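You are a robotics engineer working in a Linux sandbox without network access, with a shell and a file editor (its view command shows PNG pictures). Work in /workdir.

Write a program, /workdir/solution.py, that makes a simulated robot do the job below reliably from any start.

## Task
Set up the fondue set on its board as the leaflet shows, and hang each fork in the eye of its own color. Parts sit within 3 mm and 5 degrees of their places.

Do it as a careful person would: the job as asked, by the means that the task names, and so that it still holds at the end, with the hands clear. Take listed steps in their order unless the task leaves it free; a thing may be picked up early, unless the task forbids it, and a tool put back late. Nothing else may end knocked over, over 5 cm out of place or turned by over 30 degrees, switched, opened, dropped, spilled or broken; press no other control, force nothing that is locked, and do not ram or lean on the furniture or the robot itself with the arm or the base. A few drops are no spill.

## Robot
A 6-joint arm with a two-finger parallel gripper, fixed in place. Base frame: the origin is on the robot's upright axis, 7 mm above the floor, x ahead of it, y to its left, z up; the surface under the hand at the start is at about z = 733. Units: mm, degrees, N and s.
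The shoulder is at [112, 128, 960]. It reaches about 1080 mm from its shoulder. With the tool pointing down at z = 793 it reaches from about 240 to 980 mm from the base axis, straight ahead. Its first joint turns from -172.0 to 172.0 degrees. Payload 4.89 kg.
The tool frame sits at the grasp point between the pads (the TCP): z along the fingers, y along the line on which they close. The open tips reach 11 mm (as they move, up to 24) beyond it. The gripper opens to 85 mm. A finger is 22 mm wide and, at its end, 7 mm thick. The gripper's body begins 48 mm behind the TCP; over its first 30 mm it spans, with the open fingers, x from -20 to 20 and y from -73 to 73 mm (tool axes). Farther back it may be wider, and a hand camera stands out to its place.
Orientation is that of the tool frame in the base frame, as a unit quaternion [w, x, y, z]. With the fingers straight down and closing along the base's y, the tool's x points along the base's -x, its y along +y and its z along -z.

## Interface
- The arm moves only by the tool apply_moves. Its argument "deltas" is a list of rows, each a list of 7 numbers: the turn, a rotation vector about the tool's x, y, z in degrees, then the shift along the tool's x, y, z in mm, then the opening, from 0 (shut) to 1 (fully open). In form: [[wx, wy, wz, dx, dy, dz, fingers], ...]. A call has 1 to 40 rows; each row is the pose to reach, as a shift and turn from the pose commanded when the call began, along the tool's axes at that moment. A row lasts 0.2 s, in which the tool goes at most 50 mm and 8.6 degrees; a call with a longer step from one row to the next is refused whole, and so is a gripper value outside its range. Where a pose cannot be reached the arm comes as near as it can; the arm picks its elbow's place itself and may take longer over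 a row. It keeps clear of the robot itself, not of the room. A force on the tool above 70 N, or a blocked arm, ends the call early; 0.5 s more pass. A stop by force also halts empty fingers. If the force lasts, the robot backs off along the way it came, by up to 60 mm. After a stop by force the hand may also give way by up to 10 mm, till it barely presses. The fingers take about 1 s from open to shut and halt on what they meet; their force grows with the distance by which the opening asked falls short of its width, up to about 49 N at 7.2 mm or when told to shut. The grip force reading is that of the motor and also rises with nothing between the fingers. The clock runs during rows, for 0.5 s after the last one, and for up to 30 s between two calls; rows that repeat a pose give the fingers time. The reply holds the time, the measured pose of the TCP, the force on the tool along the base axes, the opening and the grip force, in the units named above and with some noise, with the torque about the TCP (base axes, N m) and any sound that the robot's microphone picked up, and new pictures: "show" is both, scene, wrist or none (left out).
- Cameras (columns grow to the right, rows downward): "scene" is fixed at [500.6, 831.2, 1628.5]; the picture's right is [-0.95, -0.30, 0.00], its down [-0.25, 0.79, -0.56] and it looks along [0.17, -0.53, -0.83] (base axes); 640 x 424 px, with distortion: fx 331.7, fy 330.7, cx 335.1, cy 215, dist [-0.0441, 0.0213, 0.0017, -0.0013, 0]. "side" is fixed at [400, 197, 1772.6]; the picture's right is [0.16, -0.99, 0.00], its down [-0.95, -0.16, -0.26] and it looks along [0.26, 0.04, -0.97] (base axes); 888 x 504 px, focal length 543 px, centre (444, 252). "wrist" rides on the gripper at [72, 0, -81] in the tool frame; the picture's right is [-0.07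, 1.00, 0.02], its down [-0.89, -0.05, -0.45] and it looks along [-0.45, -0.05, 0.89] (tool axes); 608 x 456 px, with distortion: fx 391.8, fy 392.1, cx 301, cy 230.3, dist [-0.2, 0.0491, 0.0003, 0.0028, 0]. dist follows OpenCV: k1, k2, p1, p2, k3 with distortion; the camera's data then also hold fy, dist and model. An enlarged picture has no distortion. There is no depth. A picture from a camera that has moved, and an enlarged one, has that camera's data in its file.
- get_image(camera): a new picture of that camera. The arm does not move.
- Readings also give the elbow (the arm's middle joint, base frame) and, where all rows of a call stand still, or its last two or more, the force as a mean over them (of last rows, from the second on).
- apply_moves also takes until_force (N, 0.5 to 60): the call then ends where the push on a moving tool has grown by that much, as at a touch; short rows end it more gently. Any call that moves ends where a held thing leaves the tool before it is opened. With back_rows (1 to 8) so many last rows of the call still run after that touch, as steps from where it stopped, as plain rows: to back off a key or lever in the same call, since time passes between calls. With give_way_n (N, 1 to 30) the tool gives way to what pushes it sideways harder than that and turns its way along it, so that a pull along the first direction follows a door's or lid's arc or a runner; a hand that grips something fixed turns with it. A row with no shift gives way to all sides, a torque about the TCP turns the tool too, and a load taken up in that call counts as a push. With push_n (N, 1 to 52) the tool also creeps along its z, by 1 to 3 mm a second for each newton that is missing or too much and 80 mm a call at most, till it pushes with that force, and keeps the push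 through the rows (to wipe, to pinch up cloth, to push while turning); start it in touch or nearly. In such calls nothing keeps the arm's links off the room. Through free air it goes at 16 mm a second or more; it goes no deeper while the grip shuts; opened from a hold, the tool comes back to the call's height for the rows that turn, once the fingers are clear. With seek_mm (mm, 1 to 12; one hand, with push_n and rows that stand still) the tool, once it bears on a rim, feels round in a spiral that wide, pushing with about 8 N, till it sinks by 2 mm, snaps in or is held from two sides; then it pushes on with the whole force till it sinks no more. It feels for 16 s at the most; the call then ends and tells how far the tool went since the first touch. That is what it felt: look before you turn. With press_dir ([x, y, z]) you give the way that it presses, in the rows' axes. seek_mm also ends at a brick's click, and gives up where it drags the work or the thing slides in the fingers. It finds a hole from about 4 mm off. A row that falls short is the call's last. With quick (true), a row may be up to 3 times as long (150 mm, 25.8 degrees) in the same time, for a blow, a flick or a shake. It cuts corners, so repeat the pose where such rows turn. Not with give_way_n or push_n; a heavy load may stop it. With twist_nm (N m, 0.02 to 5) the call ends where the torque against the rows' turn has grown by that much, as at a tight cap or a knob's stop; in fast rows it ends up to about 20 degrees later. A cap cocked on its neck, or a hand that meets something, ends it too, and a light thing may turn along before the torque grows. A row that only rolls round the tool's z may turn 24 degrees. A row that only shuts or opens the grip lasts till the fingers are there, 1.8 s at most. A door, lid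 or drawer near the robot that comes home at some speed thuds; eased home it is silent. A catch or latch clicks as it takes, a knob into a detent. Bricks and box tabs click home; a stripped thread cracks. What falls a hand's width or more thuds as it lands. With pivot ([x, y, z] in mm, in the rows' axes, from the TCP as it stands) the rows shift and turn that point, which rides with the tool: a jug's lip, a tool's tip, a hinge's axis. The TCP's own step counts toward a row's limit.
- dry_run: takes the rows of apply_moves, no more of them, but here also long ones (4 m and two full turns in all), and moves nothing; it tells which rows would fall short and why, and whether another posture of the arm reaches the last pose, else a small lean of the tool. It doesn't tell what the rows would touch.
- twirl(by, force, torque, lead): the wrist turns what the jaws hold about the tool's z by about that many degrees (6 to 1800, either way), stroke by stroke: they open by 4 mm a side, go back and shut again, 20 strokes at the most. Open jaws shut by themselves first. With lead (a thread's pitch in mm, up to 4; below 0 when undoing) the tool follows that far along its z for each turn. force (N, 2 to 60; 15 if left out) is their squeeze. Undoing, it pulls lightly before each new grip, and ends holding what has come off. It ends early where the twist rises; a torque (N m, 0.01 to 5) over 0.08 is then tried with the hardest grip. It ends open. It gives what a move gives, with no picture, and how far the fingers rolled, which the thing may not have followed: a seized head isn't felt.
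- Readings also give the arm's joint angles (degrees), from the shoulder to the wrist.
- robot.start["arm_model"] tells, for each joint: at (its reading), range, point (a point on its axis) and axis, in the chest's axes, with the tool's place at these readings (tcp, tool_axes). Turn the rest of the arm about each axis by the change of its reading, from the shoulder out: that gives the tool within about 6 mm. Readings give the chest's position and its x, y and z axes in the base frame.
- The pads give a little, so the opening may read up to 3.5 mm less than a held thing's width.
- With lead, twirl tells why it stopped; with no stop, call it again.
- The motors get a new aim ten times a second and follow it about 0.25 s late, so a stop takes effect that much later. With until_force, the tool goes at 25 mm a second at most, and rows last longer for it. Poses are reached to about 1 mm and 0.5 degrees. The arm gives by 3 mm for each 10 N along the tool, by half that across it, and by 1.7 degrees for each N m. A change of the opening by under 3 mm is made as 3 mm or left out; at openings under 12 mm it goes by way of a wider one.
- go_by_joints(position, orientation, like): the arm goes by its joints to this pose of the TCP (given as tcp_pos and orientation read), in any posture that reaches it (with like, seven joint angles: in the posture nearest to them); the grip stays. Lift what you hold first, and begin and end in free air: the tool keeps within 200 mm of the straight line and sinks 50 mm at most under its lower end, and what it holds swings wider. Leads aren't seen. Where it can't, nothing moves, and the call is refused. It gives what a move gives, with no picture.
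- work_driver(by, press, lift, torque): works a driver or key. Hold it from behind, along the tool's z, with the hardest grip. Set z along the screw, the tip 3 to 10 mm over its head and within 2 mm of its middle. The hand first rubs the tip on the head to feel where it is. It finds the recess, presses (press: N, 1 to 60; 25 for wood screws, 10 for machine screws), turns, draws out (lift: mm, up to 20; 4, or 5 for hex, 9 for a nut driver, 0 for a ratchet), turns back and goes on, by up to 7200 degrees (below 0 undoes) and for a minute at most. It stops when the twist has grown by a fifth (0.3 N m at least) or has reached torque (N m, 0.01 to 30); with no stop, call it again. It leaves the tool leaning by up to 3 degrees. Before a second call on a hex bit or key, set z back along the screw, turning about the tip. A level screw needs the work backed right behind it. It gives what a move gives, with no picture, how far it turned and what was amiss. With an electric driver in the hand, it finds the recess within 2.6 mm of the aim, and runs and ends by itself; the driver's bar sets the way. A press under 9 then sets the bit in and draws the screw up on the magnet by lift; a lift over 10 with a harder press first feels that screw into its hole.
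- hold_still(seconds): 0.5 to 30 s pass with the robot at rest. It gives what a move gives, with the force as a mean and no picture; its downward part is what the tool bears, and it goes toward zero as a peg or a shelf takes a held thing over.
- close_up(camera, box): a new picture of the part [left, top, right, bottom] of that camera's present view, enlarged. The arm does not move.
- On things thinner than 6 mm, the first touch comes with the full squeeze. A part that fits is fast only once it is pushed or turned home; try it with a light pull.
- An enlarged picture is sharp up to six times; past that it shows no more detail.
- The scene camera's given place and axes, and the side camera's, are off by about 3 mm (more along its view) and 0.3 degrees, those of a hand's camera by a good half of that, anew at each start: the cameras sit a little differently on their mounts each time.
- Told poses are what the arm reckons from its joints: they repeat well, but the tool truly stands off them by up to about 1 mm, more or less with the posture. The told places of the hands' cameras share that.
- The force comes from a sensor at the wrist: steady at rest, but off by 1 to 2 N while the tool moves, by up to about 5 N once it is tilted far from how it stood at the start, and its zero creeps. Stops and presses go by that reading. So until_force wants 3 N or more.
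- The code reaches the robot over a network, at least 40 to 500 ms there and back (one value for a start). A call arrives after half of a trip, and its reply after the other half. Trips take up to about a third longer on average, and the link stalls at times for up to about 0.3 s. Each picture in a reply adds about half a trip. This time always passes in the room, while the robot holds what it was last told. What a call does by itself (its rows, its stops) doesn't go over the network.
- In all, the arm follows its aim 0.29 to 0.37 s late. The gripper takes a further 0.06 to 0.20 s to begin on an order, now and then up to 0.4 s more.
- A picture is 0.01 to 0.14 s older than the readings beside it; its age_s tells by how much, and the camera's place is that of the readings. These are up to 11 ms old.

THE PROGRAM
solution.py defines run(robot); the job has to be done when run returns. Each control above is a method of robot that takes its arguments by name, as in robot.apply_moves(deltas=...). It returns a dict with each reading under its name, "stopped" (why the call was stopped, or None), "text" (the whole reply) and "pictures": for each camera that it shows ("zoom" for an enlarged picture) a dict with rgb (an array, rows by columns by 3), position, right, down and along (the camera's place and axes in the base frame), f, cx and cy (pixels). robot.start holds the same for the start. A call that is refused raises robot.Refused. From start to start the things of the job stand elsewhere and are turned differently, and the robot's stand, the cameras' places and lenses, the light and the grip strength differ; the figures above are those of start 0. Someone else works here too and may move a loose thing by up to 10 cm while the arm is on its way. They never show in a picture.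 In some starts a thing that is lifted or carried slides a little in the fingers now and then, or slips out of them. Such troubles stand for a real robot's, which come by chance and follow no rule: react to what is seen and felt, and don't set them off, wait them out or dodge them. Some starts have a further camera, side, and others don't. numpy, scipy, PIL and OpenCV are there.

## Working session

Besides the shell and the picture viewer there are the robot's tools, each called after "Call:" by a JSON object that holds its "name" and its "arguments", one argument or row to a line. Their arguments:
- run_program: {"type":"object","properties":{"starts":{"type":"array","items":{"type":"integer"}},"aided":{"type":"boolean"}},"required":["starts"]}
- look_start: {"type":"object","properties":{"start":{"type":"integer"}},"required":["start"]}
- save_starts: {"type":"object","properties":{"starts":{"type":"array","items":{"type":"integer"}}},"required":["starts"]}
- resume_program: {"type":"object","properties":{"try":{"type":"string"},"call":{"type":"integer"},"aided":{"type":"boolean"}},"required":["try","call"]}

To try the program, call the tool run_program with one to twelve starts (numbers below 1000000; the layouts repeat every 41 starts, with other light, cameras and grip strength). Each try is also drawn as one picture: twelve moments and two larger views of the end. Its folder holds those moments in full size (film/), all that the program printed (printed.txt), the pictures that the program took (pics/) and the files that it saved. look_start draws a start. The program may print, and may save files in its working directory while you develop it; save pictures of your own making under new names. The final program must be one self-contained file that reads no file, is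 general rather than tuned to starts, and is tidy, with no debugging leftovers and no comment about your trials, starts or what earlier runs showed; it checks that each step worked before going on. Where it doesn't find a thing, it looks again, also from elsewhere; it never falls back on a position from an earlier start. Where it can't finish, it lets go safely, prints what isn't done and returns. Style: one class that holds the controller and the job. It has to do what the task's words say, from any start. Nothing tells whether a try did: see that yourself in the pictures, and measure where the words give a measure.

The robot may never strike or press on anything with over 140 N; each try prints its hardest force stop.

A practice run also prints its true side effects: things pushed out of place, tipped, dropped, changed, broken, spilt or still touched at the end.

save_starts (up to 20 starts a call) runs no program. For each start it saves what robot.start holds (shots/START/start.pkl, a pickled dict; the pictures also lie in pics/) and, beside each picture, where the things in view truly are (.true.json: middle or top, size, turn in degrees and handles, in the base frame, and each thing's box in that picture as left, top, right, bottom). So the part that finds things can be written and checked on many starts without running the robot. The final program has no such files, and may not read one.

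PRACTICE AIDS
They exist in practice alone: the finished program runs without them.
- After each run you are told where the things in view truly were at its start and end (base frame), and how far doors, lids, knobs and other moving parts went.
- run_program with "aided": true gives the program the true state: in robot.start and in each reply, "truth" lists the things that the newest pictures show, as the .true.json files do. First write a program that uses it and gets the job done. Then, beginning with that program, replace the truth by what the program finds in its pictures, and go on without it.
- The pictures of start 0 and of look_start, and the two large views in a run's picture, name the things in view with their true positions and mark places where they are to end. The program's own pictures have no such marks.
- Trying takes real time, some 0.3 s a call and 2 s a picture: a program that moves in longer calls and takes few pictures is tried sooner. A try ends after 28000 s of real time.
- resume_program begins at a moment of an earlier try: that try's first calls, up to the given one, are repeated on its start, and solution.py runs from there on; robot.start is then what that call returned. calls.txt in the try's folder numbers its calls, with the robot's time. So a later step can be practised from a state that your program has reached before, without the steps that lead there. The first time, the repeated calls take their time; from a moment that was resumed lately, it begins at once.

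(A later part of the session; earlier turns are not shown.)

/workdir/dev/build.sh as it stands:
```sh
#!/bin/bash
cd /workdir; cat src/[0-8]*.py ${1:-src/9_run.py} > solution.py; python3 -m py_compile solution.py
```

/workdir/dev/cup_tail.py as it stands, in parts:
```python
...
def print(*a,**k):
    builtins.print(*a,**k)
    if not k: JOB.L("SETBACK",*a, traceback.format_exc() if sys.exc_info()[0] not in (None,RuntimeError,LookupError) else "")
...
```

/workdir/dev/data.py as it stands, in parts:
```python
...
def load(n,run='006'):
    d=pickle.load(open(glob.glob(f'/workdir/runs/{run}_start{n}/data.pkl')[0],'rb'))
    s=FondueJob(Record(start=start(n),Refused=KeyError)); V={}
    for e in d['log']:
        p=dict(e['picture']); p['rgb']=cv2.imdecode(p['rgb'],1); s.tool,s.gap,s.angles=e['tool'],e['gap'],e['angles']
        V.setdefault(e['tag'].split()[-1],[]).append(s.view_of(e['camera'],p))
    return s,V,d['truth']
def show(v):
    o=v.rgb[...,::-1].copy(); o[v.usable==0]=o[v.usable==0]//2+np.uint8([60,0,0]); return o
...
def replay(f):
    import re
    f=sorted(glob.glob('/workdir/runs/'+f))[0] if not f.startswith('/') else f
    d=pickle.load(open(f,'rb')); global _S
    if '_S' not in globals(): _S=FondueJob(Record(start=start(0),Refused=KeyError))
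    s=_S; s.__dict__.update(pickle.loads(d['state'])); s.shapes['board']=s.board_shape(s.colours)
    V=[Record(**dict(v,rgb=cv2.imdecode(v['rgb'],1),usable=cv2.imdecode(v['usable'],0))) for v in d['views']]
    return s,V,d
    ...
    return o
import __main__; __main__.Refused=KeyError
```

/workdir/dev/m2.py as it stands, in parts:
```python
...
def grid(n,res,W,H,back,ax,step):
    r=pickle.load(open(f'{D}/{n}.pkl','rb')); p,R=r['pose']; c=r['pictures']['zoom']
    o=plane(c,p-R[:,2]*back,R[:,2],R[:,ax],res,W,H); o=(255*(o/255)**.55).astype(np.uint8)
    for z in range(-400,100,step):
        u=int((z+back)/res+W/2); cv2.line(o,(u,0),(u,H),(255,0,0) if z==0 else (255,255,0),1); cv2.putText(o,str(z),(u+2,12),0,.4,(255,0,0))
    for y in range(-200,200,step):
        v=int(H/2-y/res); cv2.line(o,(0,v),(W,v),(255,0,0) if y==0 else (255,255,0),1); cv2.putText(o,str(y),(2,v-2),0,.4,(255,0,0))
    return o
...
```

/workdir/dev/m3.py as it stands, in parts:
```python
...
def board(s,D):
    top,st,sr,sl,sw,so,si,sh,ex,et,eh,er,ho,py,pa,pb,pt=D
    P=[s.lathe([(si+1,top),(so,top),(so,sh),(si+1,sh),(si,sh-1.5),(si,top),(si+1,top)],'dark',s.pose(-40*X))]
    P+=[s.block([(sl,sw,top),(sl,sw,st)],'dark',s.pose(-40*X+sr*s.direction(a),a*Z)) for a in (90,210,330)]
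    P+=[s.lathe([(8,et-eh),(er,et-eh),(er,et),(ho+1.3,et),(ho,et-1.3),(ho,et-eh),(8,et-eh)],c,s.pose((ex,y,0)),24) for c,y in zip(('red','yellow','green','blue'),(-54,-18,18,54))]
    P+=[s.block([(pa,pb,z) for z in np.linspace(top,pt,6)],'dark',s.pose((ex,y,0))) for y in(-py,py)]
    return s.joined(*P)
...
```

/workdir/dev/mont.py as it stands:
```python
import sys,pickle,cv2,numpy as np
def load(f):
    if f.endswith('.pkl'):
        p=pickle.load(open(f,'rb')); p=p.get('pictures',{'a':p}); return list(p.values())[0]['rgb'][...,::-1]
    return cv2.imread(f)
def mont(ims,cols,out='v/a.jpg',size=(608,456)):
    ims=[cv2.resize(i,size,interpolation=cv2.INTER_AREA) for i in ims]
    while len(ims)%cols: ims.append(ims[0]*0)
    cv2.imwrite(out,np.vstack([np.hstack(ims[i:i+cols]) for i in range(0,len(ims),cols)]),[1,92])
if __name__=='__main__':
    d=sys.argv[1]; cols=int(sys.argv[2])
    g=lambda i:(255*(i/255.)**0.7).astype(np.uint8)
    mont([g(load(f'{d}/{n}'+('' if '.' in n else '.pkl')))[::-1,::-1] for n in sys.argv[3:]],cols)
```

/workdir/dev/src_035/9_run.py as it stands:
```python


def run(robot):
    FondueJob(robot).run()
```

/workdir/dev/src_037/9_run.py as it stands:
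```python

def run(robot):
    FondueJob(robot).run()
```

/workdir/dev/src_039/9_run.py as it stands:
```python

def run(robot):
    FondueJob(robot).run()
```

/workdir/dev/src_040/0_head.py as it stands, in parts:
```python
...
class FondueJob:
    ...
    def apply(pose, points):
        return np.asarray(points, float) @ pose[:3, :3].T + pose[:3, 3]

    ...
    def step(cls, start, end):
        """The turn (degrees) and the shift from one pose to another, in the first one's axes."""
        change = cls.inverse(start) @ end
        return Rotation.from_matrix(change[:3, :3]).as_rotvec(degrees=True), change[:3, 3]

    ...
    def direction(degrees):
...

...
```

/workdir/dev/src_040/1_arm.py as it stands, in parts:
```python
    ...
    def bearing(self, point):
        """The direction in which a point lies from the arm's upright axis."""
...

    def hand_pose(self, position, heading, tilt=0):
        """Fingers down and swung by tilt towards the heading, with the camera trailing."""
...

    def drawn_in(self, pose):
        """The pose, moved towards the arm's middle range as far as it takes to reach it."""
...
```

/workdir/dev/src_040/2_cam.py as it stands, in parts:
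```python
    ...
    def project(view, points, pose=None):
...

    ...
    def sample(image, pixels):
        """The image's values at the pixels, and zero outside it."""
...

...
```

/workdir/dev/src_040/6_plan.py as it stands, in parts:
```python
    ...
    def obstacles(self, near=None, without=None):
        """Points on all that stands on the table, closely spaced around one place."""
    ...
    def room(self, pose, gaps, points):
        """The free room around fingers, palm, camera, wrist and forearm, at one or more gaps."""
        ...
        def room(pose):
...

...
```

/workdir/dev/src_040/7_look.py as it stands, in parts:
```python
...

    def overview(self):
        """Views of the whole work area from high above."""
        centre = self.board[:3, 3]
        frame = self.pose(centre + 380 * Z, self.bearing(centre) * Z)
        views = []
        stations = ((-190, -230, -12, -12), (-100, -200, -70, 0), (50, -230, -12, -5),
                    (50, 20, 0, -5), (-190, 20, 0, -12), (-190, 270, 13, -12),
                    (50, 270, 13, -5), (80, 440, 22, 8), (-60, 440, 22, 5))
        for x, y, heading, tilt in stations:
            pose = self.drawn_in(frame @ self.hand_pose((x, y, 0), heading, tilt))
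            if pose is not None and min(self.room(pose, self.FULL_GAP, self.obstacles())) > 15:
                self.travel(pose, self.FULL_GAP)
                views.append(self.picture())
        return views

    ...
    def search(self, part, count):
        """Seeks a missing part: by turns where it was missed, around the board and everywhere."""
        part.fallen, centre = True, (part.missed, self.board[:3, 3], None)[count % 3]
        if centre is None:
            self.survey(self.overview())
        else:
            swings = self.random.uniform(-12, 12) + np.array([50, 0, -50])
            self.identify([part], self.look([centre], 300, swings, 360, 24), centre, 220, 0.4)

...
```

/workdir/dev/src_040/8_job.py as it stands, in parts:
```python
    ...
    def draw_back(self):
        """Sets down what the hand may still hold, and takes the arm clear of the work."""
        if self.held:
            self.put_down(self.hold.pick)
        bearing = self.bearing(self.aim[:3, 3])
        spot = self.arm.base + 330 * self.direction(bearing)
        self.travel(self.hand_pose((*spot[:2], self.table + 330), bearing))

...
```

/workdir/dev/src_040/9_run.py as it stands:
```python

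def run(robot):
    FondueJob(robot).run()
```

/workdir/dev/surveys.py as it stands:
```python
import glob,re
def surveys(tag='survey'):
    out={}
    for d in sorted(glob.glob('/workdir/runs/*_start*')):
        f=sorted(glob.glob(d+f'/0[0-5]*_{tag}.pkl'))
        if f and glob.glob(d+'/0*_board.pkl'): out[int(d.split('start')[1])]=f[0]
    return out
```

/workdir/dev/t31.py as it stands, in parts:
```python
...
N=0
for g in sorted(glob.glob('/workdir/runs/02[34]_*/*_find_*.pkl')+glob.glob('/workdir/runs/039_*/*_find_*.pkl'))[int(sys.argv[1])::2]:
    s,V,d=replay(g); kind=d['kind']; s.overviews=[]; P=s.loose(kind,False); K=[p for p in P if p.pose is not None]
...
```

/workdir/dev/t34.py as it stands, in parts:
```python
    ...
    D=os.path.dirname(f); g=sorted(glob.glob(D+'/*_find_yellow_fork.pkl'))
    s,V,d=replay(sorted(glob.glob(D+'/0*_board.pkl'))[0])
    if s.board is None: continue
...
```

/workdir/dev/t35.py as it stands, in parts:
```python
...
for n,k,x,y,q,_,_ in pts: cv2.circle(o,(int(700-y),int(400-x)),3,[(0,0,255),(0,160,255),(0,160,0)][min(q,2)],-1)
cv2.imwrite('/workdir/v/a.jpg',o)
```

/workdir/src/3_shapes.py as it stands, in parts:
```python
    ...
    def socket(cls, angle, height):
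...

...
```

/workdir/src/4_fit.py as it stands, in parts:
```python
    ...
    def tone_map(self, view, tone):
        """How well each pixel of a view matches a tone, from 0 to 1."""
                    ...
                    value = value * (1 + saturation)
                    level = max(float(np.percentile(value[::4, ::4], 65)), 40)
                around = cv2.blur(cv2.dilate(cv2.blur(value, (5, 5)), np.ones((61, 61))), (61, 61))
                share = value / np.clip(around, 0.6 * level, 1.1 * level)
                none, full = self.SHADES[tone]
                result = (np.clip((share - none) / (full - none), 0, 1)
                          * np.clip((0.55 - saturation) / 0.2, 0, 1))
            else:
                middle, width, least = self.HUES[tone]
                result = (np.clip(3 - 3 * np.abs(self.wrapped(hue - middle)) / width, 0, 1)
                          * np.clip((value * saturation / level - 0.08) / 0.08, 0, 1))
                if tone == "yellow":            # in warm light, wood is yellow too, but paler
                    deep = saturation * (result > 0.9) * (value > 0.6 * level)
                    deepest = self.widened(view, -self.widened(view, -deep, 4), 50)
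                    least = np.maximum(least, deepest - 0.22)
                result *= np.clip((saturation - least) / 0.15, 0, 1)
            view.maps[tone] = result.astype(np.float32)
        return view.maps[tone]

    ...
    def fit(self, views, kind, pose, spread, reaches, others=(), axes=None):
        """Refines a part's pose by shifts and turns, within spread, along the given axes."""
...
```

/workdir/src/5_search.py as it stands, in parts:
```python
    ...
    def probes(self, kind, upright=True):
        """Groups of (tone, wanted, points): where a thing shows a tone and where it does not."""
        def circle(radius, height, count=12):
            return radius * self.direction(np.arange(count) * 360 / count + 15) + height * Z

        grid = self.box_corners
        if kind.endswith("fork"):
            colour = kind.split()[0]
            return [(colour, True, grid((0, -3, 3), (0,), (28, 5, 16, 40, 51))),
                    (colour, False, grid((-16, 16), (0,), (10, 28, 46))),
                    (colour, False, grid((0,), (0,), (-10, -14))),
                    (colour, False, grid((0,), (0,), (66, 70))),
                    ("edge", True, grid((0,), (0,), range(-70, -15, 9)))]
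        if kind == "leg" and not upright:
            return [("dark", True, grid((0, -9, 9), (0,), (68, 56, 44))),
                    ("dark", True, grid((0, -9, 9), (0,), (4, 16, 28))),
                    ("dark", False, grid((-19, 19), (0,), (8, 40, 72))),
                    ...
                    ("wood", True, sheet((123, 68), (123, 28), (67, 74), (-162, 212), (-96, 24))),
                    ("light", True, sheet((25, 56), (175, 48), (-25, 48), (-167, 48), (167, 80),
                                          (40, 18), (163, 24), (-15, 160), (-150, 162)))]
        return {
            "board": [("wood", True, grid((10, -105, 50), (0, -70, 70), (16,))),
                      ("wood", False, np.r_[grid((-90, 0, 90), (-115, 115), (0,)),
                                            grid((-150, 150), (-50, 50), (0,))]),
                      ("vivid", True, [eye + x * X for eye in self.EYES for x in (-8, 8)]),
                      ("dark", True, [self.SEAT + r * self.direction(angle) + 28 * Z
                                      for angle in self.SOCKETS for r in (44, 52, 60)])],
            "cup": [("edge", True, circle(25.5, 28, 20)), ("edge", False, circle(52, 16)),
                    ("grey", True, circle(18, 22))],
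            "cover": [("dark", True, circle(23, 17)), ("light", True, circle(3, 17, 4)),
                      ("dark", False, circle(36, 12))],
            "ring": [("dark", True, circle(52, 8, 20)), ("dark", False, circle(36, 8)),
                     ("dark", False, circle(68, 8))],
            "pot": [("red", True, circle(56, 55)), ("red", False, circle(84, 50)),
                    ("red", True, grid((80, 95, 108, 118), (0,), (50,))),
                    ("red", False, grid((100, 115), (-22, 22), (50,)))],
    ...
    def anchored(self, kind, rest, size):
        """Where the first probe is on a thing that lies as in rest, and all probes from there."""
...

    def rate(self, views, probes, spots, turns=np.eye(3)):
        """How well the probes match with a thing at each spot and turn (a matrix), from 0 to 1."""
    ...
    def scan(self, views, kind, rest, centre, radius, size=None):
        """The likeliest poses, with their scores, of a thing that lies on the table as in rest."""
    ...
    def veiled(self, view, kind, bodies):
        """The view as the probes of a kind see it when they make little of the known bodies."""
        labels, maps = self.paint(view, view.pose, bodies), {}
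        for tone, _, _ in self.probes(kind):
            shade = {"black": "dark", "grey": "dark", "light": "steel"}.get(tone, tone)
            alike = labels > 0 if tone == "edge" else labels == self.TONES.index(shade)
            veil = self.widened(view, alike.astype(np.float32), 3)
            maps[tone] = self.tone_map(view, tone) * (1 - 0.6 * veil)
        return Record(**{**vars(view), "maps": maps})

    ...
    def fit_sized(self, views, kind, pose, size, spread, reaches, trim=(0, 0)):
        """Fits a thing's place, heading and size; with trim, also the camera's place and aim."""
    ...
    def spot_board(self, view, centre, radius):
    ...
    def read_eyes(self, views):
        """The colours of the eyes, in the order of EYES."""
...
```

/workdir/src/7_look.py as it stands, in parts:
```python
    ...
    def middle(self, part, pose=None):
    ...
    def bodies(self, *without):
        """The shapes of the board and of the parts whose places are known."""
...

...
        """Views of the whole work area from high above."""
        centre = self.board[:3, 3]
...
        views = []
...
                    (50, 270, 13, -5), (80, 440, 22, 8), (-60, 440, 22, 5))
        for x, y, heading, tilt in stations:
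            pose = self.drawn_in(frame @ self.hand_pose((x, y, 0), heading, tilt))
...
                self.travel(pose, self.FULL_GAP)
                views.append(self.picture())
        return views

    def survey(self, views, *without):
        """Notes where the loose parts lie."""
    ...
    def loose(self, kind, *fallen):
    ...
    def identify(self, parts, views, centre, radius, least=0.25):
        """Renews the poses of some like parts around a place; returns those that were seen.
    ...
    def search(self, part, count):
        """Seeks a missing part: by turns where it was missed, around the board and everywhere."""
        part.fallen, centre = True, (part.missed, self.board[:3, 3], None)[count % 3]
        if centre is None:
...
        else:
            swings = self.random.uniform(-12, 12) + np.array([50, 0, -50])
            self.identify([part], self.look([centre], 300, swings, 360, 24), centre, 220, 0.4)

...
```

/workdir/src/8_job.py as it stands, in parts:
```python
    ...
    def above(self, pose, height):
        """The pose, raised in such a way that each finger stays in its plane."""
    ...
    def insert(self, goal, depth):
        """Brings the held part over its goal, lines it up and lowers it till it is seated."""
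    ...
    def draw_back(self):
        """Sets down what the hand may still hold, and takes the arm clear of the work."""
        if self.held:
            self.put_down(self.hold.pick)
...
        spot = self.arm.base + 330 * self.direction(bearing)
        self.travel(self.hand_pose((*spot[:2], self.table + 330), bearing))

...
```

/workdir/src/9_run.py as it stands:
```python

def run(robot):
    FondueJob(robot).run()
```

Call:
{"name": "run_program", "arguments": {
  "starts": [1058],
  "aided": true
}}

```text
start 1058: the program ran to its end; ended at 9 s after 30 calls; force stops 0; side effects: none; picture: runs/042_start1058/film.png
truly, at the start (base frame, mm): fondue board middle [782.0, 364.0, 791.0], turned -160.0 degrees; burner cup middle [609.0, 352.0, 749.0], turned -24.0 degrees; burner cover middle [733.0, 155.0, 744.0], turned 27.0 degrees; stand leg middle [789.0, -4.0, 779.0], turned 124.0 degrees; stand leg middle [820.0, 18.0, 779.0], turned 124.0 degrees; stand leg middle [852.0, 39.0, 779.0], turned -59.0 degrees; stand ring middle [693.0, -147.0, 744.0], turned 1.0 degrees; fondue pot middle [607.0, 640.0, 766.0], turned -96.0 degrees; pot lid middle [845.0, 564.0, 755.0], turned 174.0 degrees; green fondue fork middle [613.0, 90.0, 757.0], turned -86.0 degrees; red fondue fork middle [604.0, -52.0, 757.0], turned -81.0 degrees; blue fondue fork middle [593.0, 47.0, 757.0], turned -105.0 degrees; yellow fondue fork middle [612.0, -7.0, 757.0], turned -94.0 degrees; fork rest middle [600.0, 23.0, 746.0], turned -86.0 degrees; leg rack middle [820.0, 18.0, 746.0], turned 34.0 degrees
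truly, at the end (base frame, mm): fondue board middle [782.0, 364.0, 791.0], turned -160.0 degrees; burner cup middle [609.0, 352.0, 749.0], turned -24.0 degrees; burner cover middle [733.0, 155.0, 744.0], turned 27.0 degrees; stand leg middle [789.0, -4.0, 779.0], turned 124.0 degrees; stand leg middle [820.0, 18.0, 779.0], turned 124.0 degrees; stand leg middle [852.0, 39.0, 779.0], turned -59.0 degrees; stand ring middle [693.0, -147.0, 744.0], turned 1.0 degrees; fondue pot middle [607.0, 640.0, 766.0], turned -96.0 degrees; pot lid middle [845.0, 564.0, 755.0], turned 174.0 degrees; green fondue fork middle [613.0, 90.0, 757.0], turned -86.0 degrees; red fondue fork middle [604.0, -52.0, 757.0], turned -81.0 degrees; blue fondue fork middle [593.0, 47.0, 757.0], turned -105.0 degrees; yellow fondue fork middle [612.0, -7.0, 757.0], turned -94.0 degrees; fork rest middle [600.0, 23.0, 746.0], turned -86.0 degrees; leg rack middle [820.0, 18.0, 746.0], turned 34.0 degrees
-50 330 330 0 True every row is in reach
-50 380 330 0 True every row is in reach
-50 300 380 -12 True every row is in reach
-50 360 380 -12 True every row is in reach
-50 420 380 -12 True every row is in reach
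-20 330 330 0 True every row is in reach
-20 380 330 0 True every row is in reach
-20 300 380 -12 True every row is in reach
-20 360 380 -12 True every row is in reach
-20 420 380 -12 True every row is in reach
10 330 330 0 True every row is in reach
10 380 330 0 True every row is in reach
10 300 380 -12 True every row is in reach
10 360 380 -12 True every row is in reach
10 420 380 -12 True every row is in reach
40 330 330 0 True every row is in reach
40 380 330 0 True every row is in reach
40 300 380 -12 True every row is in reach
40 360 380 -12 True every row is in reach
40 420 380 -12 True every row is in reach
55 330 330 0 True every row is in reach
55 380 330 0 True every row is in reach
55 300 380 -12 True every row is in reach
55 360 380 -12 True every row is in reach
55 420 380 -12 True every row is in reach
70 330 330 0 True would fall short: row 2 (row 2: the arm would meet the robot's body; short by 62.0 mm and 0.0 degrees; no clear posture reaches th
70 380 330 0 True would fall short: row 2 (row 2: the arm would meet the robot's body; short by 12.0 mm and 0.0 degrees; no clear posture reaches th
70 300 380 -12 True would fall short: row 2 (row 2: the arm would meet the robot's body; short by 59.0 mm and 4.0 degrees; no clear posture reaches th
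70 360 380 -12 True every row is in reach
70 420 380 -12 True every row is in reach
```

```bash
cd /workdir && python3 - <<'E'
import sys; sys.path.insert(0,'dev'); from ed import *
sub('8','''        bearing = self.bearing(self.aim[:3, 3])
        spot = self.arm.base + 330''','''        bearing = np.clip(self.bearing(self.aim[:3, 3]), -45, 45)
        spot = self.arm.base + 330''')
sub('7','''    def overview(self):
        """Views of the whole work area from high above."""
        centre = self.board[:3, 3]
        frame = self.pose(centre + 380 * Z, self.bearing(centre) * Z)
        views = []
        stations = ((-190, -230, -12, -12), (-100, -200, -70, 0), (50, -230, -12, -5),
                    (50, 20, 0, -5), (-190, 20, 0, -12), (-190, 270, 13, -12),
                    (50, 270, 13, -5), (80, 440, 22, 8), (-60, 440, 22, 5))
        for x, y, heading, tilt in stations:
            pose = self.drawn_in(frame @ self.hand_pose((x, y, 0), heading, tilt))
            if pose is not None and min(self.room(pose, self.FULL_GAP, self.obstacles())) > 15:
''','''    def overview(self, shift=(0, 0)):
        """Views of the whole work area from high above."""
        centre = self.board[:3, 3]
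        frame = self.pose(centre + (*shift, 380), self.bearing(centre) * Z)
        views = []
        stations = ((-190, -230, -12, -12), (-320, -200, -18, -12), (-100, -200, -70, 0),
                    (50, -230, -12, -5), (50, 20, 0, -5), (-190, 20, 0, -12), (-190, 270, 13, -12),
                    (50, 270, 13, -5), (80, 440, 22, 8), (-60, 440, 22, 5))
        for x, y, heading, tilt in stations:
            pose = self.drawn_in(frame @ self.hand_pose((x, y, 0), heading, tilt))
            if (pose is not None and np.hypot(*(pose[:3, 3] - self.arm.base)[:2]) > 380
                    and min(self.room(pose, self.FULL_GAP, self.obstacles())) > 15):
''')
sub('7','''            self.survey(self.overview())
        else:''','''            self.survey(self.overview(self.random.uniform(-50, 50, 2)))
        else:''')
E
dev/build.sh; cat > dev/t36.py <<'E'
# colour-cast stress test: argv = new|old, seed
from data import *
import data, os, importlib.util
from surveys import surveys
if sys.argv[1]=='old':
    import sol_040; data.FondueJob=sol_040.FondueJob
C={'cup':(0,0,14),'cover':(0,0,8.7),'ring':(0,0,8),'pot':(32,0,31.5),'lid':(0,0,19.5),'leg':(0,0,40)}
def cast(V,n,seed):
    r=np.random.default_rng(n*100+seed); w=r.choice([-1,1])*r.uniform(.04,.1); g=np.exp(np.array([w,r.normal(0,.025),-w])+r.normal(0,.08))
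    for v in V: v.rgb=np.clip(v.rgb*g,0,255).round().astype(np.uint8); v.maps={}
    return g
if __name__=='__main__':
  seed=int(sys.argv[2])
  for n,f in sorted(surveys().items()):
    s,V,d=replay(f); g=cast(V,n,seed); s.borders=[]; s.decoys=[]
    err=lambda k,P,d:min([np.linalg.norm(s.apply(P,np.array(C.get(k,(0,0,-18)))*s.scale)-t['centre']) for t in d['truth'] if t['name'].replace('fondue ','').endswith(k)],default=0)
    s.survey(V); bad=[p.kind+(' none' if p.pose is None else ' %.0f'%err(p.kind,p.pose,d)) for p in s.parts if p.pose is None or err(p.kind,p.pose,d)>10]
    close=[]; seen=set()
    for h in sorted(glob.glob(os.path.dirname(f)+'/*_find_*.pkl')):
        kind=h.split('find_')[1][:-4].replace('_',' ')
        if kind in seen: continue
        seen.add(kind); s,V,d=replay(h); s.overviews=[]; P=s.loose(kind,False); K=[p for p in P if p.pose is not None]
        if not K or s.loose(kind,True) or len(V)!=2: continue
        cast(V,n,seed); p=min(K,key=lambda p:np.hypot(*p.pose[:2,3])); leg=kind=='leg'
        S=s.identify(P,V,s.middle(p),90 if leg else 60,.58 if leg else .45); E=[round(float(err(kind,q.pose,d)),1) for q in S]
        if not E or max(E)>3.5: close.append((kind,E))
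    if bad or close: print(n,g,'survey',bad,'close',close,flush=True)
  print('done')
E
cd dev; export OMP_NUM_THREADS=1 OPENBLAS_NUM_THREADS=1; python3 t36.py old 0 > /tmp/c_old.txt 2>&1 & python3 t36.py new 0 > /tmp/c_new.txt 2>&1; wait; cat /tmp/c_old.txt; echo; cat /tmp/c_new.txt
```

```text
Still running in the background as job /tmp/bash_jobs.1000/4ac4ad023ef5 (pid 16033).
```

```bash
sleep 240; cat /tmp/c_old.txt; echo; cat /tmp/c_new.txt
```

```text
3 [0.93 1.   1.07] survey ['leg 12', 'leg none'] close []
12 [1.08 1.01 0.99] survey [] close [('yellow fork', [6.3])]
13 [0.93 0.89 0.85] survey ['leg none'] close []
18 [1.07 1.01 0.93] survey ['leg none'] close []
26 [0.83 0.91 0.99] survey ['leg none', 'leg none'] close []
28 [0.88 1.01 1.07] survey [] close [('green fork', [3.6])]
33 [0.9  0.96 1.07] survey ['red fork none'] close []
34 [1.21 1.13 1.1 ] survey ['leg none'] close []
1038 [0.84 0.86 0.95] survey ['leg none', 'leg none'] close []
1041 [1.07 0.97 0.9 ] survey ['leg none', 'yellow fork 46'] close []
done

3 [0.93 1.   1.07] survey ['leg 12', 'leg none'] close []
13 [0.93 0.89 0.85] survey ['leg none'] close []
18 [1.07 1.01 0.93] survey ['leg none'] close []
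26 [0.83 0.91 0.99] survey ['leg none', 'leg none'] close []
28 [0.88 1.01 1.07] survey [] close [('green fork', [3.6])]
33 [0.9  0.96 1.07] survey ['red fork none'] close []
34 [1.21 1.13 1.1 ] survey ['leg none'] close []
1038 [0.84 0.86 0.95] survey ['leg none', 'leg none'] close []
1041 [1.07 0.97 0.9 ] survey ['leg none'] close []
done
```

```bash
cd /workdir && cat > dev/t37.py <<'E'
from t36 import *
out={}
for n,f in sorted(surveys().items()):
    D=os.path.dirname(f)
    for seed in (None,1):
        s,V,d=replay(sorted(glob.glob(D+'/0*_board.pkl'))[0]); W=[v for v in V if v.camera=='wrist'][:3]
        if seed: cast(V,n,seed)
        r=s.spot_board(W[-1],s.board[:3,3],130); ok=s.read_eyes(W)==tuple(s.colours)
        eye=s.EYES[list(s.colours).index('yellow')]; pts=s.apply(s.board,(eye+9.5*s.direction(np.arange(0,360,30)))*s.scale)
        row=[r.support if r else 0,float(ok),np.mean([s.sample(s.tone_map(v,'yellow'),s.project(v,pts)).mean() for v in W])]
        for tag in('held','exam'):
            g=sorted(glob.glob(D+f'/*_{tag}_yellow_fork.pkl'))
            if not g: row.append(np.nan); continue
            s,V,d=replay(g[0])
            if seed: cast(V,n,seed)
            p=[p for p in s.parts if p.kind=='yellow fork'][0]; P=s.tool@s.grip if tag=='held' else p.pose
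            row.append(s.fit(V,p.kind,P,(.5,.5,.5,2,2,4),(3,2,1,.7),s.bodies(p)).support)
        out[n,seed]=row
pickle.dump(out,open(f'/tmp/b_{sys.argv[1]}.pkl','wb'))
E
cd dev; export OMP_NUM_THREADS=1 OPENBLAS_NUM_THREADS=1; python3 t37.py old & python3 t37.py new; wait; python3 - <<'E'
import pickle,numpy as np
np.set_printoptions(precision=2,suppress=True)
a,b=[pickle.load(open(f'/tmp/b_{k}.pkl','rb')) for k in('old','new')]
A,B=np.array(list(a.values())),np.array(list(b.values()))
print(np.nanmean(A,0),np.nanmean(B,0),np.nanmin(A,0),np.nanmin(B,0))
for k in a:
    if np.nanmax(np.abs(np.subtract(a[k],b[k])))>.06 or np.nanmin(b[k])<.55: print(k,np.array(a[k]),np.array(b[k]))
E
```

```text
[0.86 1.   0.99 0.82 0.88] [0.86 1.   0.92 0.8  0.8 ] [0.   1.   0.54 0.5  0.68] [0.   1.   0.34 0.39 0.56]
(0, None) [0.92 1.   1.    nan  nan] [0.92 1.   0.87  nan  nan]
(0, 1) [0.91 1.   1.    nan  nan] [0.9  1.   0.78  nan  nan]
(2, None) [0.91 1.   1.   0.78 0.85] [0.91 1.   0.98 0.77 0.75]
(2, 1) [0.91 1.   1.   0.77 0.85] [0.91 1.   0.96 0.77 0.75]
(5, None) [0.87 1.   1.   0.62 0.92] [0.86 1.   1.   0.62 0.81]
(6, None) [0.87 1.   1.   0.5  0.85] [0.87 1.   1.   0.39 0.83]
(6, 1) [0.88 1.   1.   0.5  0.84] [0.88 1.   1.   0.47 0.81]
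(7, None) [0.89 1.   1.   0.97 0.91] [0.89 1.   0.93 0.98 0.87]
(7, 1) [0.89 1.   1.   0.95 0.92] [0.89 1.   0.88 0.95 0.81]
(9, None) [0.9  1.   1.   0.84 0.92] [0.9  1.   0.91 0.85 0.9 ]
(11, 1) [0.86 1.   1.   0.81 0.89] [0.86 1.   1.   0.8  0.81]
(12, None) [0.87 1.   1.   0.75 0.84] [0.87 1.   0.99 0.77 0.56]
(12, 1) [0.87 1.   1.   0.76 0.84] [0.87 1.   1.   0.75 0.6 ]
(13, 1) [0.91 1.   1.    nan  nan] [0.9 1.  0.9 nan nan]
(14, None) [0.92 1.   1.   0.94 0.96] [0.92 1.   0.99 0.9  0.82]
(14, 1) [0.91 1.   1.   0.94 0.97] [0.91 1.   1.   0.85 0.82]
(15, None) [0.86 1.   1.   0.78 0.87] [0.86 1.   1.   0.8  0.77]
(15, 1) [0.86 1.   1.   0.79 0.9 ] [0.86 1.   1.   0.79 0.83]
(17, None) [0.9  1.   0.99  nan  nan] [0.9 1.  0.8 nan nan]
(18, None) [0.9  1.   1.   0.82 0.93] [0.9  1.   0.93 0.82 0.77]
(18, 1) [0.89 1.   1.   0.81 0.93] [0.9  1.   0.95 0.81 0.78]
(19, None) [0.92 1.   1.   0.81 0.87] [0.92 1.   0.74 0.78 0.68]
(19, 1) [0.92 1.   1.   0.81 0.86] [0.92 1.   0.7  0.78 0.66]
(20, None) [0.9  1.   1.   0.84 0.83] [0.9  1.   0.74 0.84 0.66]
(20, 1) [0.9  1.   1.   0.84 0.82] [0.9  1.   0.69 0.84 0.65]
(21, 1) [0.85 1.   1.   0.65 0.93] [0.85 1.   0.98 0.65 0.84]
(22, None) [0.86 1.   1.   0.8  0.94] [0.86 1.   1.   0.73 0.92]
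(23, None) [0.93 1.   1.   0.84 0.85] [0.93 1.   0.74 0.83 0.79]
(23, 1) [0.93 1.   1.   0.84 0.81] [0.93 1.   0.63 0.83 0.78]
(26, None) [0.9  1.   1.   0.78 0.92] [0.9  1.   0.92 0.78 0.84]
(26, 1) [0.9  1.   1.   0.79 0.93] [0.9  1.   0.87 0.78 0.81]
(28, 1) [0.86 1.   1.   0.77 0.93] [0.86 1.   1.   0.77 0.85]
(30, None) [0.86 1.   1.   0.85 0.91] [0.85 1.   0.7  0.77 0.77]
(30, 1) [0.86 1.   0.54 0.84 0.91] [0.83 1.   0.34 0.78 0.8 ]
(31, None) [0.87 1.   1.   0.81 0.9 ] [0.86 1.   0.98 0.81 0.75]
(31, 1) [0.87 1.   1.   0.85 0.9 ] [0.87 1.   0.96 0.85 0.7 ]
(32, None) [0.85 1.   1.   0.81 0.94] [0.85 1.   0.98 0.81 0.76]
(32, 1) [0.84 1.   1.   0.81 0.94] [0.84 1.   1.   0.81 0.78]
(33, None) [0.93 1.   1.   0.88 0.93] [0.93 1.   1.   0.88 0.86]
(33, 1) [0.93 1.   1.   0.89 0.92] [0.93 1.   1.   0.89 0.8 ]
(35, None) [0.9  1.   1.   0.7  0.93] [0.9  1.   0.83 0.7  0.72]
(35, 1) [0.   1.   1.   0.7  0.93] [0.   1.   0.9  0.7  0.73]
(37, None) [0.92 1.   1.   0.94 0.78] [0.92 1.   1.   0.89 0.63]
(37, 1) [0.   1.   1.   0.94 0.68] [0.   1.   0.98 0.94 0.62]
(39, None) [0.87 1.   1.   0.95 0.82] [0.87 1.   0.99 0.93 0.65]
(39, 1) [0.88 1.   1.   0.95 0.81] [0.88 1.   0.96 0.86 0.67]
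(1034, None) [0.93 1.   0.97 0.89 0.89] [0.93 1.   0.82 0.9  0.82]
(1034, 1) [0.93 1.   0.86 0.89 0.89] [0.93 1.   0.66 0.87 0.82]
(1035, None) [0.89 1.   1.   0.77 0.95] [0.89 1.   1.   0.76 0.88]
(1035, 1) [0.89 1.   1.   0.77 0.94] [0.89 1.   1.   0.69 0.83]
(1037, None) [0.94 1.   1.   0.91 0.78] [0.94 1.   0.84 0.91 0.72]
(1037, 1) [0.94 1.   1.   0.92 0.75] [0.95 1.   0.78 0.92 0.72]
(1038, None) [0.9  1.   1.   0.84 0.88] [0.9  1.   0.93 0.83 0.82]
(1038, 1) [0.   1.   1.   0.83 0.86] [0.   1.   0.99 0.83 0.82]
(1039, None) [0.91 1.   1.   0.69 0.79] [0.91 1.   0.98 0.69 0.68]
(1039, 1) [0.91 1.   1.   0.69 0.79] [0.91 1.   0.97 0.69 0.68]
(1040, None) [0.91 1.   1.   0.89 0.88] [0.91 1.   1.   0.84 0.7 ]
(1040, 1) [0.91 1.   1.   0.9  0.88] [0.91 1.   1.   0.85 0.76]
(1042, None) [0.9  1.   1.   0.86 0.84] [0.9  1.   0.74 0.84 0.76]
(1042, 1) [0.9  1.   0.89 0.86 0.84] [0.9  1.   0.79 0.84 0.85]
(1043, None) [0.89 1.   1.   0.89 0.94] [0.89 1.   0.99 0.89 0.79]
(1043, 1) [0.89 1.   1.   0.88 0.94] [0.89 1.   0.97 0.88 0.77]
(1044, None) [0.92 1.   1.   0.85 0.84] [0.92 1.   0.67 0.77 0.65]
(1044, 1) [0.92 1.   1.   0.82 0.84] [0.92 1.   0.67 0.82 0.65]
(1045, None) [0.94 1.   1.   0.71 0.83] [0.92 1.   0.64 0.7  0.75]
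(1045, 1) [0.93 1.   1.   0.71 0.83] [0.91 1.   0.59 0.7  0.72]
(1047, None) [0.88 1.   1.   0.64 0.93] [0.88 1.   1.   0.59 0.78]
(1047, 1) [0.88 1.   1.   0.65 0.94] [0.88 1.   1.   0.59 0.78]
(1048, None) [0.95 1.   1.   0.91 0.92] [0.95 1.   0.69 0.91 0.89]
(1048, 1) [0.   1.   1.   0.92 0.91] [0.   1.   0.53 0.9  0.88]
(1049, None) [0.89 1.   1.   0.86 0.88] [0.89 1.   1.   0.85 0.81]
(1049, 1) [0.88 1.   1.   0.85 0.88] [0.88 1.   1.   0.85 0.81]
(1051, None) [0.93 1.   1.   0.98 0.84] [0.93 1.   0.75 0.97 0.74]
(1051, 1) [0.93 1.   1.   0.98 0.85] [0.93 1.   0.82 0.98 0.79]
```

```bash
cd /workdir && cat > dev/t38.py <<'E'
from t36 import *
def hs(s,V,P):
    c=np.concatenate([s.sample(v.rgb.astype(np.float32),px)[s.sample(v.usable,px)>0] for v in V for px in [s.project(v,P)]])
    return cv2.cvtColor(np.median(c,0)[None,None].astype(np.float32),cv2.COLOR_RGB2HSV)[0,0]
R=[]
for n,f in sorted(surveys().items()):
    D=os.path.dirname(f)
    for seed in (None,1,2):
        s,V,d=replay(sorted(glob.glob(D+'/0*_board.pkl'))[0]); W=[v for v in V if v.camera=='wrist'][:3][-1:]
        g=cast(V,n,seed) if seed else np.ones(3)
        anchor,probes=s.anchored('board',s.board,s.scale); r=np.array([s.rate(W,[q],anchor[None])[0] for q in probes])
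        R.append((r.prod(),n,seed,g,r,hs(s,W,anchor+probes[0][2]),hs(s,W,anchor+probes[1][2])))
for r in sorted(R,key=lambda r:r[0])[:12]: print('%.2f'%r[0],*r[1:])
print('real'); 
for r in sorted([r for r in R if r[2] is None],key=lambda r:r[0])[:4]: print('%.2f'%r[0],*r[1:])
A=np.array([np.r_[r[5],r[6]] for r in R if r[2] is None]); print(A.min(0),A.max(0),(A[:,1]-A[:,4]).min(),(A[:,2]/A[:,5]).max())
E
cd dev; export OMP_NUM_THREADS=1 OPENBLAS_NUM_THREADS=1; python3 t38.py; python3 t32.py | grep -E "^(table|board)"
```

```text
table 60 hue [ 3.  7. 19. 67. 67. 71.] m 38 sd 13.1 sat [0.05 0.08 0.1  0.36 0.37 0.39] m 0.21 sd 0.07
board 60 hue [16. 17. 18. 35. 36. 37.] m 27 sd 4.8 sat [0.4  0.42 0.42 0.66 0.67 0.69] m 0.54 sd 0.06Traceback (most recent call last):
  File "/workdir/dev/t38.py", line 1, in <module>
    from t36 import *
  File "/workdir/dev/t36.py", line 5, in <module>
    if sys.argv[1]=='old':
       ~~~~~~~~^^^
IndexError: list index out of range
```

```bash
cd /workdir/dev; export OMP_NUM_THREADS=1 OPENBLAS_NUM_THREADS=1; python3 t38.py new; grep -n '"wood"' ../src/*
```

```text
0.00 35 1 [1.14 1.06 0.96] [1.   0.24 0.88 0.01] [ 20.88   0.7  115.45] [ 24.29   0.42 166.19]
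0.00 26 2 [1.14 0.99 0.96] [1.   0.34 0.89 0.02] [ 21.91   0.67 139.38] [ 22.07   0.42 189.12]
0.04 35 None [1. 1. 1.] [1.   0.91 0.87 0.05] [ 21.14   0.64 101.45] [ 22.67   0.31 146.04]
0.05 26 None [1. 1. 1.] [1.   0.87 0.94 0.07] [ 26.73   0.6  122.38] [ 30.12   0.31 166.08]
0.06 12 2 [1.22 1.18 1.08] [1.   0.38 0.99 0.15] [ 35.12   0.62 132.  ] [ 38.29   0.4  175.25]
0.06 19 2 [0.98 0.95 0.87] [1.   0.97 0.98 0.06] [ 26.79   0.6  103.72] [ 24.64   0.3  129.46]
0.07 12 1 [0.99 0.94 0.89] [1.   0.44 0.99 0.15] [ 33.63   0.62 107.  ] [ 34.65   0.38 142.25]
0.08 1038 1 [1.11 1.04 0.94] [1.   0.1  1.   0.76] [ 22.61   0.61 123.81] [ 35.28   0.45 133.56]
0.10 9 1 [1.23 1.11 1.02] [1.   0.66 0.93 0.16] [ 20.8    0.65 131.81] [ 18.49   0.41 144.1 ]
0.10 35 2 [0.79 0.88 0.96] [1.   1.   0.8  0.13] [22.82  0.56 80.  ] [ 22.81   0.16 115.04]
0.11 1044 None [1. 1. 1.] [1.   0.9  1.   0.12] [ 21.95   0.55 169.94] [ 39.41   0.31 188.84]
0.11 26 1 [0.92 0.96 1.05] [1.   0.96 0.92 0.13] [ 26.52   0.54 112.38] [ 27.44   0.21 153.05]
real
0.04 35 None [1. 1. 1.] [1.   0.91 0.87 0.05] [ 21.14   0.64 101.45] [ 22.67   0.31 146.04]
0.05 26 None [1. 1. 1.] [1.   0.87 0.94 0.07] [ 26.73   0.6  122.38] [ 30.12   0.31 166.08]
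0.11 1044 None [1. 1. 1.] [1.   0.9  1.   0.12] [ 21.95   0.55 169.94] [ 39.41   0.31 188.84]
0.14 19 None [1. 1. 1.] [1.   1.   0.98 0.14] [ 25.67   0.55 105.72] [ 17.17   0.21 131.46]
[ 18.26   0.41  91.61   0.17   0.08 117.01] [ 35.8    0.64 179.81  65.87   0.36 221.18] 0.19593066 1.0501685
../src/3_shapes.py:4:            "blue": (222, 40, 0.2), "wood": (24, 22, 0.3)}  # hue, its spread, least saturation
../src/3_shapes.py:128:            "slot": cls.joined(*(cls.block([(18, 5, 0), (18, 5, 17)], "wood", cls.pose(y * Y))
../src/5_search.py:30:                    ("wood", True, sheet((123, 68), (123, 28), (67, 74), (-162, 212), (-96, 24))),
../src/5_search.py:34:            "board": [("wood", True, grid((10, -105, 50), (0, -70, 70), (16,))),
../src/5_search.py:35:                      ("wood", False, np.r_[grid((-90, 0, 90), (-115, 115), (0,)),
```

```bash
cd /workdir && cat > dev/t39.py <<'E'
from t36 import *
S=surveys(); cols=[]
for n in (35,26,1044,19):
    s,V,d=replay(sorted(glob.glob(os.path.dirname(S[n])+'/0*_board.pkl'))[0]); v=[v for v in V if v.camera=='wrist'][:3][-1]
    print(S[n],[w.camera for w in V])
    anchor,probes=s.anchored('board',s.board,s.scale); o=show(v); px=s.project(v,anchor+probes[3][2])
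    h=cv2.cvtColor(cv2.GaussianBlur(v.rgb.astype(np.float32),(0,0),.8),cv2.COLOR_RGB2HSV); print(s.sample(h,px).T,np.percentile(h[...,2]*(1+h[...,1]),65))
    for p in px.astype(int): cv2.circle(o,p,2,(255,255,0),-1)
    cols.append(cv2.resize(np.vstack([o,grey(s.tone_map(v,'dark')),grey(s.tone_map(v,'wood'))]),(380,855)))
cv2.imwrite('/workdir/v/a.jpg',np.hstack(cols),[1,90])
E
cd dev; export OMP_NUM_THREADS=1 OPENBLAS_NUM_THREADS=1; python3 t39.py new
```

```text
/workdir/runs/024_start35/029_survey.pkl ['scene', 'wrist', 'wrist', 'wrist']
[[11.37 17.01 14.42  8.56 13.21 11.82 18.16 16.02 10.16]
 [ 0.83  0.78  0.63  0.75  0.9   0.73  0.66  0.6   0.55]
 [ 6.2  13.79 18.22  7.99  8.04  6.26 18.52 17.83 11.67]] 197.96252
/workdir/runs/029_start26/029_survey.pkl ['scene', 'wrist', 'wrist', 'wrist']
[[24.12 22.09 15.21 18.79 23.91 20.01 17.84 27.55  9.14]
 [ 0.43  0.58  0.82  0.88  0.67  0.64  0.73  0.71  0.77]
 [39.72 29.69  6.78 14.58 27.48 28.18 11.96 15.11  5.21]] 215.30559
/workdir/runs/040_start1044/029_survey.pkl ['scene', 'wrist', 'wrist', 'wrist']
[[22.16 19.69 20.78 20.45 23.03 14.43 18.81 24.46 17.08]
 [ 0.62  0.52  0.5   0.55  0.67  0.77  0.6   0.55  0.52]
 [33.36 48.03 55.37 39.14 31.32  9.81 22.17 22.46 14.69]] 254.94862
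/workdir/runs/020_start19/029_survey.pkl ['scene', 'wrist', 'wrist', 'wrist']
[[25.91 19.09 27.14 21.28 26.32 15.6  26.77  6.77 11.47]
 [ 0.76  0.45  0.58  0.53  0.72  0.71  0.62  0.5   0.5 ]
 [10.14 20.77 24.89 16.64 15.14  4.91 10.49  9.16  8.06]] 163.64124
```

View /workdir/v/a.jpg

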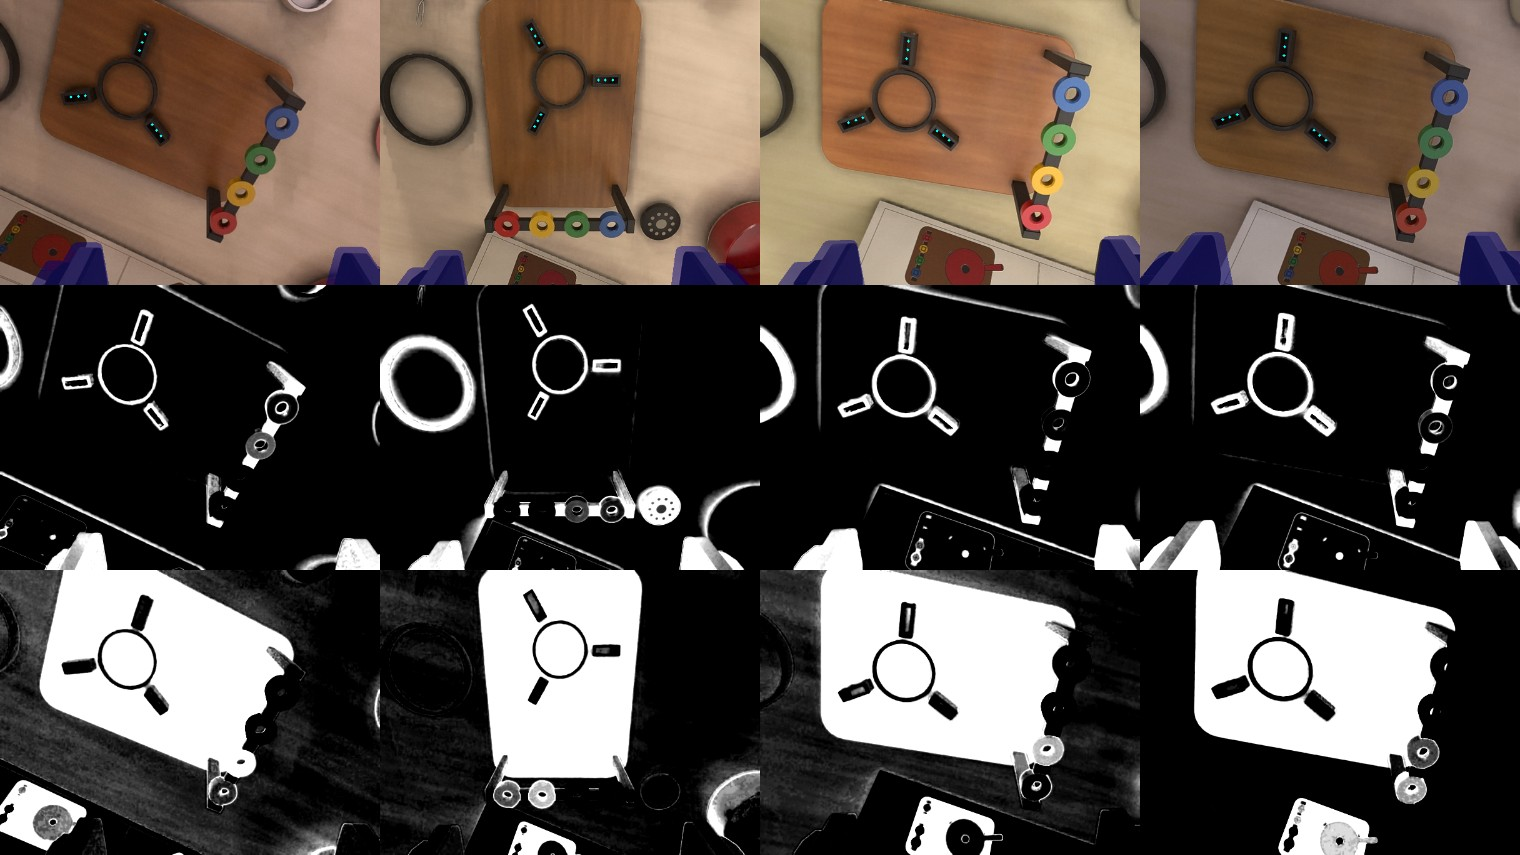

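```bash
cd /workdir && python3 - <<'E'
import sys; sys.path.insert(0,'dev'); from ed import *
sub('4','''                middle, width, least = self.HUES[tone]
''','''                middle, width, least = self.HUES[tone.split()[-1]]
''')
sub('4','''                if tone == "yellow":            # in warm light, wood is yellow too, but paler
''','''                if tone == "wood":              # in warm light, the table is a paler brown
                    least = np.clip(np.percentile(saturation[::4, ::4], 35), least, 0.45)
                elif tone == "deep yellow":     # and the forks' rest a paler yellow
''')
sub('5','''            colour = kind.split()[0]
''','''            colour = kind.split()[0].replace("yellow", "deep yellow")
''')
sub('5','''                      ("dark", True, [self.SEAT + r * self.direction(angle) + 28 * Z
                                      for angle in self.SOCKETS for r in (44, 52, 60)])],
''','''                      ("dark", True, [self.apply(self.socket(angle, 32), wall)
                                      for angle in self.SOCKETS
                                      for wall in grid((-8, 8), (-4, 4), (0,))])],
''')
sub('5','''            shade = {"black": "dark", "grey": "dark", "light": "steel"}.get(tone, tone)
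''','''            shade = {"black": "dark", "grey": "dark", "light": "steel"}.get(tone, tone.split()[-1])
''')
E
dev/build.sh; cd dev; export OMP_NUM_THREADS=1 OPENBLAS_NUM_THREADS=1
python3 - <<'E'
t=open('t37.py').read()
t=t.replace("        out[n,seed]=row\n","""        s,V,d=replay(sorted(glob.glob(D+'/0*_board.pkl'))[0]); c=s.board[:3,3]; s.board=None; s.scale,s.table=.96,738.
        if seed: cast(V,n,seed)
        r=s.spot_board(V[0],s.arm.base+600*X,900); row.append(r.support*(np.linalg.norm(r.pose[:3,3]-c)<40) if r else 0)
        out[n,seed]=row
""")
open('t37.py','w').write(t)
E
timeout 560 python3 t37.py old & timeout 560 python3 t37.py new; wait; cat > t40.py <<'E'
import pickle,numpy as np
np.set_printoptions(precision=2,suppress=True)
a,b=[pickle.load(open(f'/tmp/b_{k}.pkl','rb')) for k in('old','new')]
A,B=np.array(list(a.values())),np.array(list(b.values()))
print(np.nanmean(A,0),np.nanmean(B,0),np.nanmin(A,0),np.nanmin(B,0))
for k in a:
    if np.nanmax(np.abs(np.subtract(a[k],b[k])))>.12 or np.nanmin(b[k])<.45: print(k,np.array(a[k]),np.array(b[k]))
E
python3 t40.py
```

```text
[0.86 1.   0.99 0.82 0.88 0.85] [0.88 1.   0.99 0.82 0.88 0.85] [0.   1.   0.54 0.5  0.68 0.  ] [0.   1.   0.54 0.5  0.68 0.  ]
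(22, 1) [0.85 1.   1.   0.79 0.94 0.  ] [0.85 1.   1.   0.79 0.94 0.  ]
(28, 1) [0.86 1.   1.   0.77 0.93 0.  ] [0.86 1.   1.   0.77 0.93 0.  ]
(35, 1) [0.   1.   1.   0.7  0.93 0.  ] [0.89 1.   1.   0.7  0.93 0.  ]
(37, 1) [0.   1.   1.   0.94 0.68 0.89] [0.   1.   1.   0.94 0.68 0.85]
(1038, 1) [0.   1.   1.   0.83 0.86 0.93] [0.9  1.   1.   0.83 0.86 0.93]
(1041, 1) [0.86 1.   1.   0.77 0.83 0.  ] [0.86 1.   1.   0.77 0.83 0.  ]
(1045, None) [0.94 1.   1.   0.71 0.83 0.  ] [0.94 1.   1.   0.71 0.83 0.  ]
(1048, 1) [0.   1.   1.   0.92 0.91 0.82] [0.   1.   1.   0.92 0.91 0.81]
```

```bash
cd /workdir && cat > dev/t41.py <<'E'
from t36 import *
S=surveys()
for n,seed,i in ((37,1,3),(1048,1,3),(22,1,0),(28,1,0),(35,1,0),(1041,1,0),(1045,0,0)):
    s,V,d=replay(sorted(glob.glob(os.path.dirname(S[n])+'/0*_board.pkl'))[0]); g=cast(V,n,seed) if seed else 1; v=V[i]
    anchor,probes=s.anchored('board',s.board,s.scale); print(n,g,[w.camera for w in V],np.array([s.rate([v],[q],anchor[None])[0] for q in probes]))
    for sc,p in s.scan([v],'board',np.eye(4),s.board[:3,3],130)[:3]:
        f=s.fit_sized([v],'board',p,s.scale,(8,8,2,4,.02),(10,6,4,2,1.5)); print('   %.2f'%sc,np.r_[s.step(s.board,p)][2:5],'%.2f'%f.support,np.r_[s.step(s.board,f.pose)][2:5])
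E
cd dev; export OMP_NUM_THREADS=1 OPENBLAS_NUM_THREADS=1; python3 t41.py new
```

```text
37 [0.84 0.96 1.03] ['scene', 'wrist', 'wrist', 'wrist'] [0.33 0.71 1.   1.  ]
1048 [0.76 0.84 0.92] ['scene', 'wrist', 'wrist', 'wrist'] [0.44 1.   1.   1.  ]
22 [1.21 1.09 1.1 ] ['scene', 'wrist', 'wrist', 'wrist'] [1.   0.1  0.73 0.02]
28 [1.16 1.05 0.97] ['scene', 'wrist', 'wrist', 'wrist'] [1.   0.43 0.39 0.01]
35 [1.14 1.06 0.96] ['scene', 'wrist', 'wrist', 'wrist'] [0.99 0.58 1.   0.12]
1041 [1.   0.92 0.86] ['scene', 'wrist', 'wrist', 'wrist'] [1.   0.4  0.81 0.13]
1045 1 ['scene', 'side', 'wrist', 'wrist'] [0.78 1.   1.   0.5 ]
   0.24 [13.63 14.61 11.59] 0.15 [13.65 13.01  8.95]
   0.21 [22.74  4.42 39.35] 0.10 [20.61  5.3  37.78]
   0.21 [ -0.65 -80.17   7.12] 0.19 [  1.1  -82.02   7.79]
```

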